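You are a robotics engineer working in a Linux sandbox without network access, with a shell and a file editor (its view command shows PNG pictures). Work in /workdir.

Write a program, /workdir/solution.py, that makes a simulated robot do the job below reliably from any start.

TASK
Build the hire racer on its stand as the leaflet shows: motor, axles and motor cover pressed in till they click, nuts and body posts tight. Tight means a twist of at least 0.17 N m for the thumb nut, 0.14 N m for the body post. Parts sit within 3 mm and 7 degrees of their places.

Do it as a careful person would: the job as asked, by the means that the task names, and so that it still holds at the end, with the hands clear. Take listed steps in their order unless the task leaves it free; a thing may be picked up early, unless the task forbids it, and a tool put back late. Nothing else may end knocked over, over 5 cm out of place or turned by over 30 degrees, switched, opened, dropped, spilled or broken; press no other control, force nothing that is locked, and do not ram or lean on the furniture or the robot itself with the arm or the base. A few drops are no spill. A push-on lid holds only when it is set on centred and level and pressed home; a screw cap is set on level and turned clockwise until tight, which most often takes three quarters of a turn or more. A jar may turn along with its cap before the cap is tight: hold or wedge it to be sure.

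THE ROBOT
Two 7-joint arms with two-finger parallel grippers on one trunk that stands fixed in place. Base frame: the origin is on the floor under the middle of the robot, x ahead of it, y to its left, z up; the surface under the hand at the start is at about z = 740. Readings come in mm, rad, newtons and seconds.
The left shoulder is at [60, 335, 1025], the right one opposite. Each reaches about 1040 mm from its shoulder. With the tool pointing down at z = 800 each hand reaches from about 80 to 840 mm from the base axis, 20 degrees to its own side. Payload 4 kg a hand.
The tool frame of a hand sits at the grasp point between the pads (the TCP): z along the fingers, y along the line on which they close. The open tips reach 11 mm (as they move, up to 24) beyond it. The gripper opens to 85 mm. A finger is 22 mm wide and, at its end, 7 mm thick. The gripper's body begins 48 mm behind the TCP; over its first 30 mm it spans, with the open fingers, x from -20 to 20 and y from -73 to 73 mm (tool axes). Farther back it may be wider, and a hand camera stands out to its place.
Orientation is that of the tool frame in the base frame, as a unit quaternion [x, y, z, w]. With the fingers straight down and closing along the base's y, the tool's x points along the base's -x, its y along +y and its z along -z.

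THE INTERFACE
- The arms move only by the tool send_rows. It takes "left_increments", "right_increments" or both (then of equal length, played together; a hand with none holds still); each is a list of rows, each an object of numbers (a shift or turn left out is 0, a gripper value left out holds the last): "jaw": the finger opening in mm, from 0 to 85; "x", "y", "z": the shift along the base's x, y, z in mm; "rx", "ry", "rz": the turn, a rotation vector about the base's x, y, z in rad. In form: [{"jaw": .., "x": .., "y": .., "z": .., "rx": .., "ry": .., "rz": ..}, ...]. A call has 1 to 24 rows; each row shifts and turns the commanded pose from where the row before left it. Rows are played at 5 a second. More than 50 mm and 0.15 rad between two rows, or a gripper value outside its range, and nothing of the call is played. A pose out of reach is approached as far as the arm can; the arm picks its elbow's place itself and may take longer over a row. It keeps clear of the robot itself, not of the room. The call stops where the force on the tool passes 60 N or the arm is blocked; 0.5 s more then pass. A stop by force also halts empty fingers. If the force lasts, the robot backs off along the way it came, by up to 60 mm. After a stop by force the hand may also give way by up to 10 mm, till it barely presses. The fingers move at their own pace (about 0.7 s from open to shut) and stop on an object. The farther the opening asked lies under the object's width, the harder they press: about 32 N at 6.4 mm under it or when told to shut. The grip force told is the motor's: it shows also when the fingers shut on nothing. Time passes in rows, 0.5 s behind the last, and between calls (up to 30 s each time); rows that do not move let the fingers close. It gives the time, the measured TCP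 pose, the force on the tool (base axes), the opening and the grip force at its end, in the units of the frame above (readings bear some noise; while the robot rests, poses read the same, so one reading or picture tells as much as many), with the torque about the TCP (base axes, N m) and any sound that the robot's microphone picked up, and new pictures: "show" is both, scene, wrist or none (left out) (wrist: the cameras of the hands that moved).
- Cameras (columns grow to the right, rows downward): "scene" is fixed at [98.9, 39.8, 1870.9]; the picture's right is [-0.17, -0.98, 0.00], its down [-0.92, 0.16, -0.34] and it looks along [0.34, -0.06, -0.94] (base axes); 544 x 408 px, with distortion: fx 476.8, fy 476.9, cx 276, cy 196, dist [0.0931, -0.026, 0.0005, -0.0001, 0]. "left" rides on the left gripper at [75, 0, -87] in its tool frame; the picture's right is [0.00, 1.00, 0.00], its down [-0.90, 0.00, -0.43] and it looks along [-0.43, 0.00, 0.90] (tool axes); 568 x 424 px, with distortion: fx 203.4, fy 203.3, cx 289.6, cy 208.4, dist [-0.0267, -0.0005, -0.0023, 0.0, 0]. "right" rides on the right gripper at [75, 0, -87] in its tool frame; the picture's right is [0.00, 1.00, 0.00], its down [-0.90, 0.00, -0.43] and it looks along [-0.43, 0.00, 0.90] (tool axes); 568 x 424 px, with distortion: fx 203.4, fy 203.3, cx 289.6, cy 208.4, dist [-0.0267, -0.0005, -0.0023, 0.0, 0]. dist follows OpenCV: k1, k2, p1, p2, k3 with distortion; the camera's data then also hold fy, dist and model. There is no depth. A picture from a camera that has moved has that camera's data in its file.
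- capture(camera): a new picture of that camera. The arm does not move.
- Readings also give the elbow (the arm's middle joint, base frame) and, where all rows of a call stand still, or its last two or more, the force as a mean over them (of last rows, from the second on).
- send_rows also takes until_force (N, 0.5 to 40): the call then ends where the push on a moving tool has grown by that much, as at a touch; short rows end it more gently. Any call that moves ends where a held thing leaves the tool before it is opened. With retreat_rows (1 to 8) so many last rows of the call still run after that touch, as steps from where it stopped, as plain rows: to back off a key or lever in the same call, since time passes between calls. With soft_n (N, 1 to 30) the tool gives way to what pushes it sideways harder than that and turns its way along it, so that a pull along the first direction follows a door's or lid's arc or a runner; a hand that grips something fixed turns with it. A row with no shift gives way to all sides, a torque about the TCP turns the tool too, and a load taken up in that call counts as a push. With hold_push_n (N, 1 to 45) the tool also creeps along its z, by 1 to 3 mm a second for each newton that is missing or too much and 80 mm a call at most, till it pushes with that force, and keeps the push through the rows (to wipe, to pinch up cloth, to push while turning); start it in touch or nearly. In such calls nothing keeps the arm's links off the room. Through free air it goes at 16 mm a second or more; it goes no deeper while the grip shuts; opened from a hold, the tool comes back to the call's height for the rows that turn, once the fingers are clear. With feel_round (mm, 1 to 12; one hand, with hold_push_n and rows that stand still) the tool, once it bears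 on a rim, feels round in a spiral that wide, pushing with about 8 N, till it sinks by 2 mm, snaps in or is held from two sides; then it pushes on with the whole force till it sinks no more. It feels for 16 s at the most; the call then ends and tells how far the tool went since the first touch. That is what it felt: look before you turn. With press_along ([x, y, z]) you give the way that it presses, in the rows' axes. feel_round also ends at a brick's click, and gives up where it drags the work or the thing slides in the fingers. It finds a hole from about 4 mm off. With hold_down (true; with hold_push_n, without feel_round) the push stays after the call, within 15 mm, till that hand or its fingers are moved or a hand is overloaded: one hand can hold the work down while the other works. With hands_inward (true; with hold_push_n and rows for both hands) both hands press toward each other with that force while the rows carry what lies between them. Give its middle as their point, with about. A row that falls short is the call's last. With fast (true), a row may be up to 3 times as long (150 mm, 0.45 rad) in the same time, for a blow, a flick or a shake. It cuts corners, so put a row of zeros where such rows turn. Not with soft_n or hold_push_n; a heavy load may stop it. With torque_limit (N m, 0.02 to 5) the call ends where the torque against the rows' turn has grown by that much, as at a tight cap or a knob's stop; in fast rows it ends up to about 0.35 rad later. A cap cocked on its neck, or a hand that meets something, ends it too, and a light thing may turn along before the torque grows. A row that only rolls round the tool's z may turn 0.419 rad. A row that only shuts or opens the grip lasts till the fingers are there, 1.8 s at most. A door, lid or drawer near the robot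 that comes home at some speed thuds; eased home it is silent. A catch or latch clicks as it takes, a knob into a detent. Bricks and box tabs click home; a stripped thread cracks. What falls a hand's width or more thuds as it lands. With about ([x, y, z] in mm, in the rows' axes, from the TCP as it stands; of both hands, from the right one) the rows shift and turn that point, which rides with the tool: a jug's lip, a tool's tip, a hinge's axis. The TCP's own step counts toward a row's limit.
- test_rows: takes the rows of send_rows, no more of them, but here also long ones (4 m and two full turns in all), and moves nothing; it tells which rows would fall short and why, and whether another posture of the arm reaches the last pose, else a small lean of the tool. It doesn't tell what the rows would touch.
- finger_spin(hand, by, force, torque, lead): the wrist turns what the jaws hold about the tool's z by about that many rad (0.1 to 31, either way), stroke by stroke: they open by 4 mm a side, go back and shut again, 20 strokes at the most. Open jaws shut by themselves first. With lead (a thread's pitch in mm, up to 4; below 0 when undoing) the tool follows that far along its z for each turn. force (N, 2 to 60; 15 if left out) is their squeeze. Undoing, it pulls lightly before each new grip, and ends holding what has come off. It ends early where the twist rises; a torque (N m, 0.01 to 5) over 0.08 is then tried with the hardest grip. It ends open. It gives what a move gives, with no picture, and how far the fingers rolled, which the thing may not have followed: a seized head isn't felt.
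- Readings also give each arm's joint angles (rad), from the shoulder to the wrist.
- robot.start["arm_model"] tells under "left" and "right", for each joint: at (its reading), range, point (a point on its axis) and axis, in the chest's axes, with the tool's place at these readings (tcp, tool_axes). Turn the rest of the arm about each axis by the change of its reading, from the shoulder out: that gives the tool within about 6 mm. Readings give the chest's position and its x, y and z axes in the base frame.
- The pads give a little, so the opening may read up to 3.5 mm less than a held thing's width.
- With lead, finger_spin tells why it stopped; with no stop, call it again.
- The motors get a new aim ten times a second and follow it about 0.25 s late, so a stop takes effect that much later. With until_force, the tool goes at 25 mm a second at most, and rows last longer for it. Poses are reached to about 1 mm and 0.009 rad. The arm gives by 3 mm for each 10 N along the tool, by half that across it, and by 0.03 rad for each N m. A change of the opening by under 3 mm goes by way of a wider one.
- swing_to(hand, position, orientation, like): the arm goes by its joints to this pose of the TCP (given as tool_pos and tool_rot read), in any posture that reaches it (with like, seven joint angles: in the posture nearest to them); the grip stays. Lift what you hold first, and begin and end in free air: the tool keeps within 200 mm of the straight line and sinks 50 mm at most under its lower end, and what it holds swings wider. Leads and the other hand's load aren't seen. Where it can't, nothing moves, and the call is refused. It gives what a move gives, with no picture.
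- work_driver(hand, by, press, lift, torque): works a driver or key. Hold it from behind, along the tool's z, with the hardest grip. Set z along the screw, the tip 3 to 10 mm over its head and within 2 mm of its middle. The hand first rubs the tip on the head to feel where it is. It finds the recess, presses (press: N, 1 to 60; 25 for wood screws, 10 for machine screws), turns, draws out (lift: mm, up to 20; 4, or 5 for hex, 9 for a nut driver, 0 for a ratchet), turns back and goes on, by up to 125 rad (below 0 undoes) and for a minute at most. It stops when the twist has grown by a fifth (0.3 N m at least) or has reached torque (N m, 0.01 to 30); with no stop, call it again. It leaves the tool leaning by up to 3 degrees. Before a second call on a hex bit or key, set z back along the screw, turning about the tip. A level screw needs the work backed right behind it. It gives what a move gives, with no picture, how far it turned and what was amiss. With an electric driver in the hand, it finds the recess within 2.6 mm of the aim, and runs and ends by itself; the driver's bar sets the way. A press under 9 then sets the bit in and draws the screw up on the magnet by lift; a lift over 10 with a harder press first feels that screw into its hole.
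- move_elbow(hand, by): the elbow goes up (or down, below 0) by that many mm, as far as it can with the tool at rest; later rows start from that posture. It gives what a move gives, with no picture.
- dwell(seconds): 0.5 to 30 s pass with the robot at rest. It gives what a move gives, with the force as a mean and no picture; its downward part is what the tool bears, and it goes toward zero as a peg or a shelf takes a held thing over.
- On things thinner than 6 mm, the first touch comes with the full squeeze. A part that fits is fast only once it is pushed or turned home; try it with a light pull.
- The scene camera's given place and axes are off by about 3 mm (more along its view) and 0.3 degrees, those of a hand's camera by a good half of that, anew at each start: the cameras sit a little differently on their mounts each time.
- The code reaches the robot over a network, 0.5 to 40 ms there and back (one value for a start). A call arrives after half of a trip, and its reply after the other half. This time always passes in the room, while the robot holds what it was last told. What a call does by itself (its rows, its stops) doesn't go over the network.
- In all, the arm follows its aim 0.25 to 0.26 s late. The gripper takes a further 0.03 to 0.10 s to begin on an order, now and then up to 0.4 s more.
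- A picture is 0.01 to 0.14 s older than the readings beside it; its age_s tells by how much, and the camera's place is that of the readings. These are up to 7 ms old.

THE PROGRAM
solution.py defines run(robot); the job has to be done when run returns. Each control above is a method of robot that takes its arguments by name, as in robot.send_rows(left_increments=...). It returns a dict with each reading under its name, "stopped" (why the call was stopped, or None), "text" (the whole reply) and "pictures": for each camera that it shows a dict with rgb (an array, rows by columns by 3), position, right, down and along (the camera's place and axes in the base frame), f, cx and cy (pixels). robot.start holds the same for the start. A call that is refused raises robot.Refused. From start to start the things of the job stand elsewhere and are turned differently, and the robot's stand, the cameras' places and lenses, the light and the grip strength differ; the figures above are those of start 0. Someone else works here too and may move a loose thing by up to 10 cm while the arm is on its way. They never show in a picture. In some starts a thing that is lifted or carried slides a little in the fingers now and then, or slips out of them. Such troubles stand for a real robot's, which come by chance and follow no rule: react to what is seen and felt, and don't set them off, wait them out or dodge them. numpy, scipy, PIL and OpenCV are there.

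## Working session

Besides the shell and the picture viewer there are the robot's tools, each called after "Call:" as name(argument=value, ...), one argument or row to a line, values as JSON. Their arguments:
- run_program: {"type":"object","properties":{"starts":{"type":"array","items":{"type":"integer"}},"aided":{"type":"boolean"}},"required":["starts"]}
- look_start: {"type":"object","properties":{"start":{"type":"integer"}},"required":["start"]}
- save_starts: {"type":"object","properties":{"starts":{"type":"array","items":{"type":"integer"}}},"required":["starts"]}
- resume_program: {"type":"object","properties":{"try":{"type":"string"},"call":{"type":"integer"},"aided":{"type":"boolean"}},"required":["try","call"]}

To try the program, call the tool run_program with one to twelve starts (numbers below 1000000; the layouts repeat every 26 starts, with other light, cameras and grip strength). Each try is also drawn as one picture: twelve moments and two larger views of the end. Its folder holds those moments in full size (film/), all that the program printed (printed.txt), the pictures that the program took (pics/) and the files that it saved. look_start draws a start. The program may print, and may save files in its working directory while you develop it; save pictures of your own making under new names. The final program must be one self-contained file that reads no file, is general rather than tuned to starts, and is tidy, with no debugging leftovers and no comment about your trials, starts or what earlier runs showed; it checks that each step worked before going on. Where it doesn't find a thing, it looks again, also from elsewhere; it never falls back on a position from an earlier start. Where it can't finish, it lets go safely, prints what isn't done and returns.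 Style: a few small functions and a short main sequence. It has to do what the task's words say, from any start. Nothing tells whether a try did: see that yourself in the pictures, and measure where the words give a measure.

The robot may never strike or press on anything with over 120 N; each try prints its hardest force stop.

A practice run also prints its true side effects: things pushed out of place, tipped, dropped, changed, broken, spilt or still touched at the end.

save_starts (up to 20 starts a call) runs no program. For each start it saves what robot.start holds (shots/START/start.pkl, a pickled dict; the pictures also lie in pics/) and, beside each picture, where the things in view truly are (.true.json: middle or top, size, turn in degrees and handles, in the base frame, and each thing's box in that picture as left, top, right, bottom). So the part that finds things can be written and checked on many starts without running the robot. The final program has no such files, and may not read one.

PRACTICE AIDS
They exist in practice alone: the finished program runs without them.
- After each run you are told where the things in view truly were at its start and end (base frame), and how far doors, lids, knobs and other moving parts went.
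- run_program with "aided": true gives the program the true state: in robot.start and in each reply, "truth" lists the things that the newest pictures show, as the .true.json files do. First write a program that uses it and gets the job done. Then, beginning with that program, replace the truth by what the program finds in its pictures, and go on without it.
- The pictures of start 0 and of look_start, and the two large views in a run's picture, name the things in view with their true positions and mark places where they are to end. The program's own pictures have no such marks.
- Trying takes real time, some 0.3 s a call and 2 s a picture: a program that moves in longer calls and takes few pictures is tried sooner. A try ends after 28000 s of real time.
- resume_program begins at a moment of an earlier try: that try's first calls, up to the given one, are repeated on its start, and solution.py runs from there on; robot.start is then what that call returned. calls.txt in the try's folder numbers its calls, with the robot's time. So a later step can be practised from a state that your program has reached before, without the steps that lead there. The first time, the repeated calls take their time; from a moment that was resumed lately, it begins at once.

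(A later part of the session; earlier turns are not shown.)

```bash
cd /workdir; for r in 64 73 74 91; do echo == $r; grep -E "TRIAL|touch \[|  at |feel_round|SNAP|SEATED|TROUBLE|Error" runs/020_start$r/log.txt | sed -E 's/w=.*q7=[-0-9.]+//; s/ 3r .*-> \[[^]]*\]//; s/ car \[.*//; s/the (right|left) tool went since the first touch//; s/stopped in row 3 \([a-z]* hand\)//; s/slid \[[-0. ]*\]//' | cut -c1-210 | head -64; done
```

```text
== 64
TRIAL motor cover (-1.8, 0)  err=[0.1 -0.4 0.4] yaw 0.1 truetilt 0
  touch [-1.6 -0.9 6.7 0.0 0.4 0.0]
    . 104 t=180 r F=[-0.1 1.0 1.3] M=[0.05 -0.07 -0.02]  : [0.3 0.4 -0.7] | heard: snap | : it sank and bears again or is held from two sides; the commanded pose is now the measured one
  at [-0.7 0.1 0.7 0.0 0.1 -0.1]
SNAPPED
SEATED True
TRIAL front axle (-1.8, 0)  err=[-0.0 0.4 0.3] yaw 0.1 truetilt 5
  touch [-1.7 -1.1 13.5 -0.0 0.1 0.2]
    . 152 t=233 r F=[-0.9 0.9 0.1] M=[-0.06 -0.12 0.0]  : [-0.6 1.3 -13.7] | heard: snap | : it sank and bears again or is held from two sides; the commanded pose is now the measured one
  at [-0.4 -1.4 -0.2 0.1 0.1 -0.3]
SNAPPED
SEATED True
TRIAL bumper (-1.8, 0)  err=[0.2 0.5 0.2] yaw 0.0 truetilt 0
  touch [-1.2 -0.1 29.6 0.1 0.1 0.1]
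    . 203 t=305 l F=[-0.8 0.1 0.5] M=[0.0 0.0 0.0]  : [-0.4 0.4 -29.8] | : it sank and bears again or is held from two sides; the commanded pose is now the measured one
  at [-0.9 0.1 -0.3 0.2 -0.2 0.1]
TRIAL bumper (0, -2.6)  err=[0.5 0.2 -0.4] yaw 0.1 truetilt 0
  touch [-0.7 -2.3 30.3 -0.3 -0.0 0.0]
    . 211 t=318 l F=[-0.1 0.3 -1.1] M=[0.01 -0.02 -0.01]  : [-1.8 0.2 -30.1] | : it sank and bears again or is held from two sides; the commanded pose is now the measured one
  at [-0.3 -0.5 -0.0 0.2 -0.1 0.0]
TRIAL bumper (-0.9, 0.9)  err=[-0.2 0.5 -0.6] yaw 0.1 truetilt 0
  touch [-0.1 1.2 29.2 0.1 -0.2 -0.1]
    . 219 t=345 l F=[0.1 8.2 9.8] M=[0.01 0.14 0.18]  : [0.7 -0.3 -0.1]
  at [-0.5 -0.1 -0.4 -0.4 -0.2 -1.1]
TRIAL bumper (0, 1.8)  err=[0.4 0.4 0.0] yaw 0.1 truetilt 0
  touch [-0.6 0.7 33.1 -0.3 0.8 0.0]
    . 229 t=376 l F=[0.0 5.5 3.9] M=[0.16 0.21 0.14]  : [0.0 0.5 -1.0]
  at [0.5 2.1 2.0 1.1 0.1 -2.9]
TRIAL bumper (1.4, -1.4)  err=[0.0 0.2 0.0] yaw 0.0 truetilt 1
  touch [1.6 -1.4 4.3 -0.3 -0.2 0.4]
SEATED True
TRIAL body post (-1.8, 0)  err=[-0.2 0.7 -0.1] yaw 0.0 truetilt 0
  touch [-1.2 -1.2 9.7 -0.0 -0.3 0.3]
    . 271 t=437 r F=[-0.3 -0.5 1.0] M=[-0.02 -0.03 0.01]  : [0.9 1.2 -0.3] | : it sank and bears again or is held from two sides; the commanded pose is now the measured one
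  at [0.6 -0.4 3.3 -0.3 0.3 -0.2]
TRIAL body post (0, -2.6) slid [-0.2 1.0 0.3 5.0 -0.3 0.0] err=[0.4 0.1 -0.6] yaw 0.0 truetilt 6
  touch [1.6 -1.3 4.8 -0.1 0.2 -0.2]
TRIAL body post (-0.9, 0.9) slid [0.0 1.2 -0.3 4.7 0.0 -0.0] err=[-0.5 0.4 -0.5] yaw 0.0 truetilt 6
  touch [-2.0 0.1 7.9 0.1 0.5 -0.1]
    . 287 t=470 r F=[-0.8 -0.5 5.1] M=[-0.23 0.19 -0.03]  : [-4.4 2.0 -1.0]
  at [-3.7 4.9 5.4 -0.3 1.0 0.9]
TRIAL body post (0, 1.8) slid [0.1 0.9 1.6 6.1 0.0 -0.0] err=[0.5 -0.3 0.4] yaw 0.0 truetilt 6
  touch [-1.0 1.8 10.5 -0.2 0.3 0.0]
    . 295 t=484 r F=[0.0 0.5 -2.1] M=[0.0 0.03 0.04]  : [-1.5 0.1 -1.4] | : it sank and bears again or is held from two sides; the commanded pose is now the measured one
  at [-3.0 3.3 7.4 -0.4 1.7 0.5]
TRIAL body post (1.4, -1.4) slid [0.1 0.9 0.1 3.9 0.0 -0.0] err=[0.1 0.5 1.1] yaw 0.0 truetilt 6
  touch [1.8 -0.3 9.2 0.2 0.1 -0.0]
    . 304 t=503 r F=[1.3 -1.0 5.6] M=[-0.22 0.26 0.06]  : [-9.0 -1.7 -1.0]
  at [-5.5 5.0 7.2 0.0 0.2 1.2]
== 73
TRIAL thumb nut (0, 1.8)  err=[0.3 0.6 0.1] yaw 0.0 truetilt 0
  touch [-2.8 0.7 11.7 0.0 -0.0 -0.1]
    . 103 t=179 r F=[1.9 -0.4 0.5] M=[-0.02 0.04 -0.01]  : [1.8 -0.2 -7.5] | : it sank and bears again or is held from two sides; the commanded pose is now the measured one
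  at [-0.8 0.1 4.2 0.1 -0.1 -0.1]
TRIAL thumb nut (1.4, -1.4)  err=[0.1 0.2 -0.1] yaw 0.0 truetilt 0
  touch [1.3 0.5 10.7 -0.2 0.1 -0.2]
    . 111 t=189 r F=[0.0 0.2 0.0] M=[-0.02 0.01 0.0]  : [-0.5 -0.5 -6.2] | : it sank and bears again or is held from two sides; the commanded pose is now the measured one
  at [0.4 0.4 4.2 -0.2 0.1 -0.2]
TRIAL thumb nut (-1.8, 0)  err=[0.3 -0.3 0.0] yaw 0.0 truetilt 3
  touch [-0.2 -1.0 12.6 0.2 -0.2 0.4]
    . 119 t=198 r F=[-0.2 -0.2 -0.2] M=[-0.01 0.01 -0.05]  : [-0.9 -1.7 -5.9] | : it sank and bears again or is held from two sides; the commanded pose is now the measured one
  at [-1.5 -2.2 6.3 0.3 -0.4 0.4]
TRIAL thumb nut (0, -2.6)  err=[-0.3 -0.2 0.4] yaw 0.0 truetilt 4
  touch [2.9 -0.5 12.8 0.1 0.2 -0.2]
    . 127 t=213 r F=[1.2 0.8 2.9] M=[0.0 0.0 0.01]  : [3.6 -1.9 -4.3] | : it sank and bears again or is held from two sides; the commanded pose is now the measured one
  at [6.2 -3.4 8.5 0.3 0.6 -0.0]
TRIAL thumb nut (-0.9, 0.9)  err=[0.4 0.3 -0.3] yaw 0.0 truetilt 6
  touch [-0.9 -1.1 12.8 0.2 -0.0 -0.0]
    . 135 t=237 r F=[-0.4 -0.5 2.2] M=[-0.04 0.02 0.0]  : [-0.4 -4.6 -37.5] | : it sank and bears again or is held from two sides; the commanded pose is now the measured one
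  at [-2.5 -5.4 -24.8 -0.1 -0.1 -0.0]
SEATED False
TRIAL front axle (0, 1.8)  err=[-0.0 0.4 0.0] yaw 0.2 truetilt 7
  touch [1.2 1.2 16.6 0.2 -0.2 0.1]
    . 171 t=285 r F=[-0.1 0.5 0.8] M=[-0.04 -0.01 0.04]  : [0.7 -0.7 -13.1] | : it sank and bears again or is held from two sides; the commanded pose is now the measured one
  at [0.2 0.4 3.5 -0.1 0.1 -0.8]
TRIAL front axle (1.4, -1.4)  err=[0.1 0.0 0.1] yaw 0.4 truetilt 6
  touch [1.4 -1.0 -2.5 -0.1 -0.0 -0.0]
TRIAL front axle (-1.8, 0)  err=[0.0 0.4 -0.5] yaw 0.5 truetilt 6
  touch [-1.5 -0.2 -2.2 -0.1 -0.0 -0.0]
TRIAL front axle (0, -2.6)  err=[0.0 0.3 0.3] yaw 0.5 truetilt 6
  touch [0.0 -3.0 -3.1 -0.1 -0.0 -0.0]
TRIAL front axle (-0.9, 0.9)  err=[0.2 0.0 0.2] yaw -0.5 truetilt 4
  touch [-0.9 1.4 -2.6 -0.1 -0.0 -0.0]
SEATED False
TRIAL aerial (0, 1.8) slid [-1.2 -0.3 2.6 -0.3 1.2 0.0] err=[0.5 -0.9 2.3] yaw 0.0 truetilt 1
  touch [-0.3 -0.7 5.9 -0.1 -0.2 -0.1]
    . 239 t=375 r F=[-1.9 -2.0 8.5] M=[-0.11 0.17 0.01]  : [-0.8 3.5 -0.6]
  at [-3.9 0.5 5.2 -0.2 -0.1 -0.7]
TRIAL aerial (1.4, -1.4)  err=[0.8 -0.4 2.0] yaw 0.0 truetilt 2
  touch [-0.9 1.9 5.7 0.1 0.2 0.3]
    . 247 t=403 r F=[-3.0 -0.3 8.4] M=[-0.08 0.18 -0.01]  : [-1.1 3.3 -0.5]
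  at [-4.1 2.6 4.7 0.0 -0.1 -0.7]
TRIAL aerial (-1.8, 0)  err=[0.7 -1.2 2.2] yaw 0.0 truetilt 2
  touch [1.5 -1.1 5.2 -0.1 -0.0 -0.1]
    . 255 t=430 r F=[-4.0 -2.4 9.6] M=[-0.03 0.2 0.02]  : [-1.6 2.9 -0.5]
  at [-2.0 -0.7 4.5 -0.0 0.0 -0.4]
TRIAL aerial (0, -2.6) slid [2.0 0.5 1.4 0.6 -2.1 0.0] err=[0.8 -0.3 2.6] yaw 0.0 truetilt 2
  touch [1.3 1.8 6.2 0.4 0.0 0.1]
    . 265 t=459 r F=[-1.5 -0.9 9.6] M=[-0.05 0.15 -0.01]  : [-1.1 3.4 -0.4]
  at [-2.0 2.1 5.6 -0.1 -0.3 -0.6]
TRIAL aerial (-0.9, 0.9)  err=[0.9 -1.5 2.0] yaw 0.0 truetilt 0
  touch [0.7 -0.4 5.7 0.1 0.0 -0.2]
    . 273 t=487 r F=[-1.4 -0.7 9.1] M=[-0.07 0.25 -0.02]  : [-0.9 3.5 -0.3]
  at [-3.0 0.6 5.4 -0.2 0.3 -1.0]
SEATED False
== 74
TRIAL motor cover (0, -2.6)  err=[0.4 -0.0 -0.5] yaw -0.2 truetilt 0
  touch [-1.3 -1.8 6.1 -0.2 0.1 0.1]
    . 77 t=144 l F=[-0.3 1.2 0.8] M=[-0.05 0.01 -0.03]  : [-1.9 1.0 -5.8] | heard: snap | : it sank and bears again or is held from two sides; the commanded pose is now the measured one
  at [-0.1 -0.2 0.4 -0.2 0.1 0.1]
SNAPPED
SEATED True
TRIAL battery brace (0, -2.6) slid [-0.1 1.5 -5.1 3.7 0.0 -0.1] err=[-0.6 0.1 -5.0] yaw -0.1 truetilt 0
  touch [-0.1 -2.9 15.0 0.1 -0.2 -0.1]
    . 116 t=190 l F=[0.1 0.0 0.0] M=[0.03 -0.01 -0.04]  : [-2.2 0.2 -21.8] | : it sank and bears again or is held from two sides; the commanded pose is now the measured one
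  at [-0.0 0.2 -7.4 1.8 -0.1 -0.8]
TRIAL battery brace (-0.9, 0.9) slid [0.1 1.2 -1.5 3.0 -0.0 0.0] err=[-1.8 0.2 -6.8] yaw -0.5 truetilt 2
  touch [-1.2 1.3 12.4 0.2 0.2 -0.2]
    . 124 t=203 l F=[-0.9 0.2 0.5] M=[0.0 0.01 -0.02]  : [1.4 0.6 -20.7] | : it sank and bears again or is held from two sides; the commanded pose is now the measured one
  at [-0.4 2.5 -8.9 4.4 -0.1 -0.4]
TRIAL battery brace (0, 1.8)  err=[-1.2 0.4 -6.5] yaw 0.3 truetilt 4
  touch [0.5 1.4 -3.9 -0.2 -0.1 -0.1]
TRIAL battery brace (1.4, -1.4)  err=[-0.9 0.3 -7.3] yaw 0.2 truetilt 5
  touch [1.5 -0.5 13.9 0.1 0.2 0.2]
    . 139 t=225 l F=[-0.2 -0.7 0.8] M=[-0.04 0.03 -0.01]  : [-0.7 -0.4 -22.2] | : it sank and bears again or is held from two sides; the commanded pose is now the measured one
  at [1.2 1.7 -9.0 3.2 0.5 -0.3]
TRIAL battery brace (-1.8, 0) slid [0.0 1.8 -3.4 3.8 -0.0 0.0] err=[-2.4 0.2 -10.5] yaw -0.2 truetilt 3
  touch [-2.8 0.1 12.8 0.2 0.0 -0.3]
    . 147 t=242 l F=[0.1 0.1 -0.4] M=[-0.02 0.03 -0.03]  : [-1.3 1.7 -24.8] | : it sank and bears again or is held from two sides; the commanded pose is now the measured one
  at [-0.6 5.1 -12.6 5.8 -0.8 -0.6]
SEATED True
TRIAL front axle (0, -2.6)  err=[0.1 -0.4 0.2] yaw -0.3 truetilt 4
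  touch [-0.7 3.1 14.9 -0.0 -0.2 -0.1]
    . 198 t=299 l F=[-0.3 -0.4 -0.6] M=[-0.21 0.0 -0.05]  : [-2.4 -0.3 -15.2] | heard: snap | : it sank and bears again or is held from two sides; the commanded pose is now the measured one
  at [-0.2 0.6 -0.3 0.1 -1.1 0.1]
SNAPPED
SEATED True
== 91
TRIAL motor cover (-0.9, 0.9)  err=[0.4 -0.2 -0.3] yaw -0.2 truetilt 0
  touch [-1.4 0.8 1.9 -0.1 0.1 0.1]
TRIAL motor cover (0, 1.8)  err=[0.0 -0.2 -0.3] yaw -0.2 truetilt 0
  touch [0.4 0.8 6.2 0.0 -0.5 -0.2]
    . 83 t=149 l F=[1.0 -0.7 1.0] M=[-0.03 -0.02 0.01]  : [0.6 -0.4 -0.6] | heard: snap | : it sank and bears again or is held from two sides; the commanded pose is now the measured one
  at [0.4 1.1 0.8 0.2 -0.1 -0.4]
SNAPPED
SEATED True
TRIAL battery brace (-0.9, 0.9) slid [-0.0 1.6 -3.9 2.8 0.0 0.1] err=[-0.9 0.2 -3.8] yaw -0.3 truetilt 0
  touch [-1.3 2.3 -2.4 0.2 0.1 0.0]
TRIAL battery brace (0, 1.8)  err=[-1.5 0.5 -3.6] yaw 0.3 truetilt 3
  touch [-0.2 2.2 -2.3 -0.1 0.1 0.1]
TRIAL battery brace (1.4, -1.4)  err=[-0.5 0.6 -3.5] yaw -0.3 truetilt 3
  touch [0.9 -0.8 14.9 0.3 0.2 0.0]
    . 124 t=203 l F=[-0.1 0.0 -0.1] M=[0.04 0.0 -0.04]  : [-3.1 -1.5 -5.8] | : it sank and bears again or is held from two sides; the commanded pose is now the measured one
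  at [0.1 1.8 8.6 1.2 -0.2 0.0]
TRIAL battery brace (-1.8, 0) slid [-0.1 0.9 -2.9 4.2 0.0 -0.0] err=[-1.8 0.1 -7.2] yaw -0.4 truetilt 1
  touch [-1.4 1.5 12.2 0.5 -0.2 0.0]
    . 132 t=215 l F=[-0.1 0.4 -0.6] M=[-0.02 -0.01 0.06]  : [0.9 -0.1 -5.4] | : it sank and bears again or is held from two sides; the commanded pose is now the measured one
  at [-1.9 0.7 -9.8 1.5 -0.2 0.3]
TRIAL battery brace (0, -2.6) slid [0.1 0.9 -0.4 4.5 -0.0 0.0] err=[-1.3 0.6 -8.7] yaw 0.3 truetilt 1
  touch [0.2 -2.4 15.1 -0.3 -0.0 0.1]
    . 140 t=226 l F=[-1.0 -0.7 0.4] M=[0.0 -0.03 0.03]  : [1.8 0.3 -6.4] | : it sank and bears again or is held from two sides; the commanded pose is now the measured one
  at [0.7 -2.1 7.8 3.4 -0.1 0.3]
TRIAL front axle (-0.9, 0.9)  err=[0.1 -0.1 -0.5] yaw -0.4 truetilt 8
  touch [1.1 -2.3 14.5 -0.1 -0.0 0.2]
    . 197 t=298 l F=[1.0 0.4 0.7] M=[-0.1 0.01 0.04]  : [0.5 0.5 -6.5] | heard: snap | : it sank and bears again or is held from two sides; the commanded pose is now the measured one
  at [0.5 -0.9 -0.5 -0.3 -0.7 0.8]
SNAPPED
SEATED True
TRIAL aerial (-0.9, 0.9) slid [-0.9 -0.2 2.1 -0.2 0.8 0.0] err=[0.8 -0.6 2.0] yaw 0.0 truetilt 2
  touch [1.1 -0.9 15.8 -0.0 0.1 -0.3]
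    . 227 t=348 r F=[4.3 4.8 7.2] M=[0.29 -0.32 0.0]  : [-0.8 -1.7 -0.5]
  at [1.6 -1.0 1.4 1.2 0.4 0.0]
TRIAL aerial (0, 1.8)  err=[0.1 0.1 1.1] yaw 0.0 truetilt 0
  touch [0.5 -0.3 17.2 0.1 -0.3 0.1]
    . 235 t=375 r F=[3.3 -0.1 8.2] M=[-0.01 -0.18 0.01]  : [-1.6 -0.9 -0.5]
  at [-0.5 -0.8 0.9 0.5 -0.1 -1.3]
TRIAL aerial (1.4, -1.4) slid [1.7 0.5 0.7 0.5 -1.7 0.0] err=[0.8 -0.1 1.8] yaw 0.0 truetilt 2
  touch [-0.7 2.0 19.7 0.1 -0.2 -0.1]
    . 245 t=392 r F=[-0.4 -0.5 1.0] M=[-0.02 0.03 0.01]  : [-0.7 -5.1 -18.0] | : it sank and bears again or is held from two sides; the commanded pose is now the measured one
  at [1.9 -0.1 1.6 0.1 0.7 -0.1]
TRIAL aerial (-1.8, 0) slid [-1.4 -0.4 0.2 -0.4 1.4 0.0] err=[0.8 -0.2 1.8] yaw 0.0 truetilt 2
  touch [0.9 -0.5 17.3 0.0 0.0 -0.0]
    . 254 t=420 r F=[2.2 -1.3 9.1] M=[-0.12 -0.1 0.02]  : [-1.2 1.3 -0.4]
  at [0.2 0.0 1.2 0.6 -0.5 -0.1]
TRIAL aerial (0, -2.6) slid [1.8 0.5 0.4 0.5 -1.8 -0.0] err=[0.7 -0.5 1.9] yaw 0.0 truetilt 2
  touch [1.5 1.4 18.6 0.0 -0.1 0.1]
    . 264 t=434 r F=[-0.2 0.4 -0.1] M=[0.03 0.02 0.0]  : [0.6 -2.0 -16.5] | : it sank and bears again or is held from two sides; the commanded pose is now the measured one
  at [1.7 1.0 1.5 0.0 1.1 0.1]
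SEATED True
```

View /workdir/runs/020_start64/film.png

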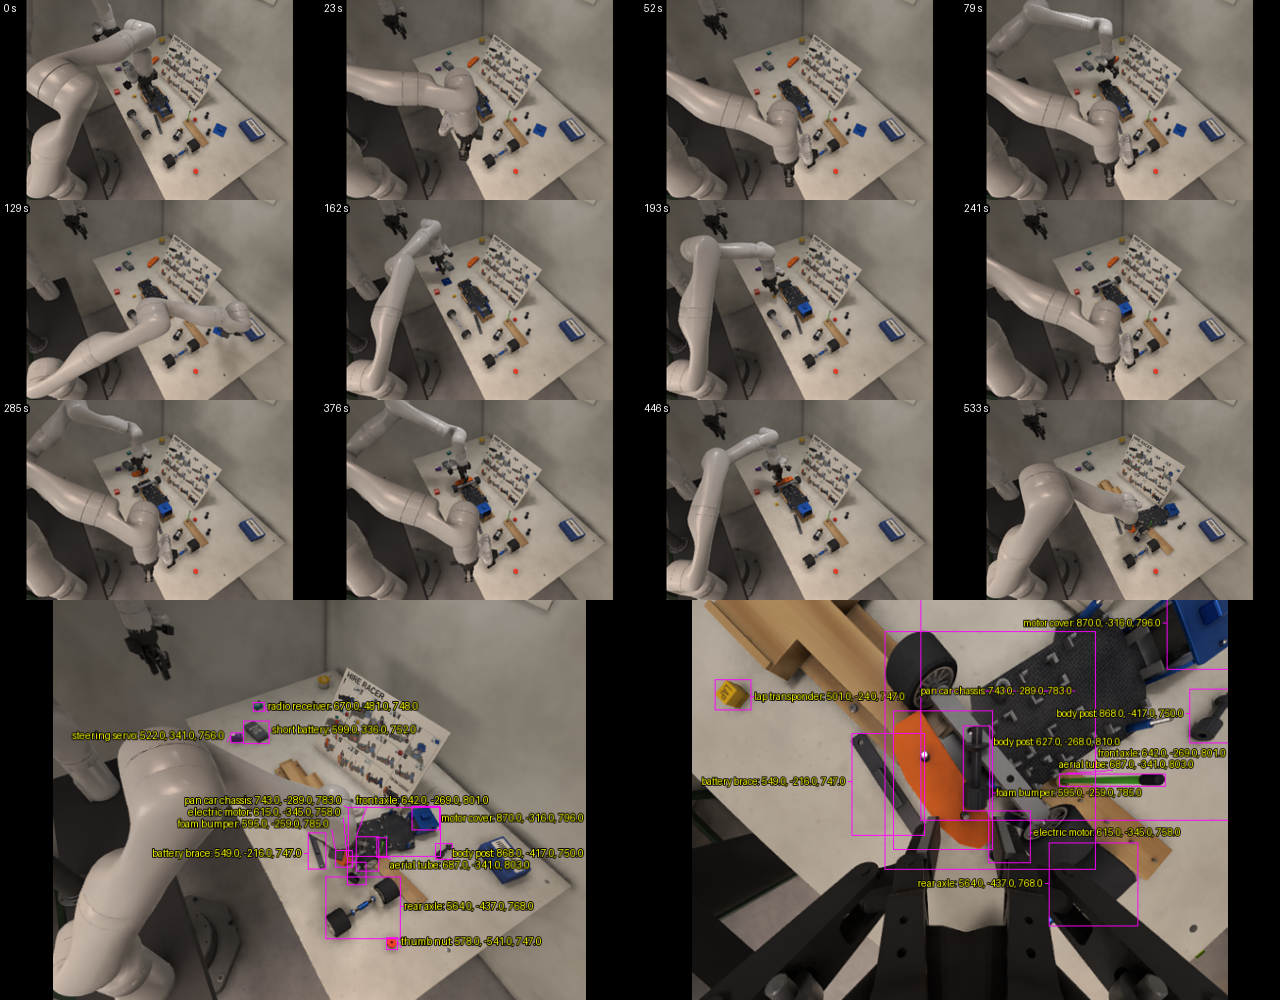

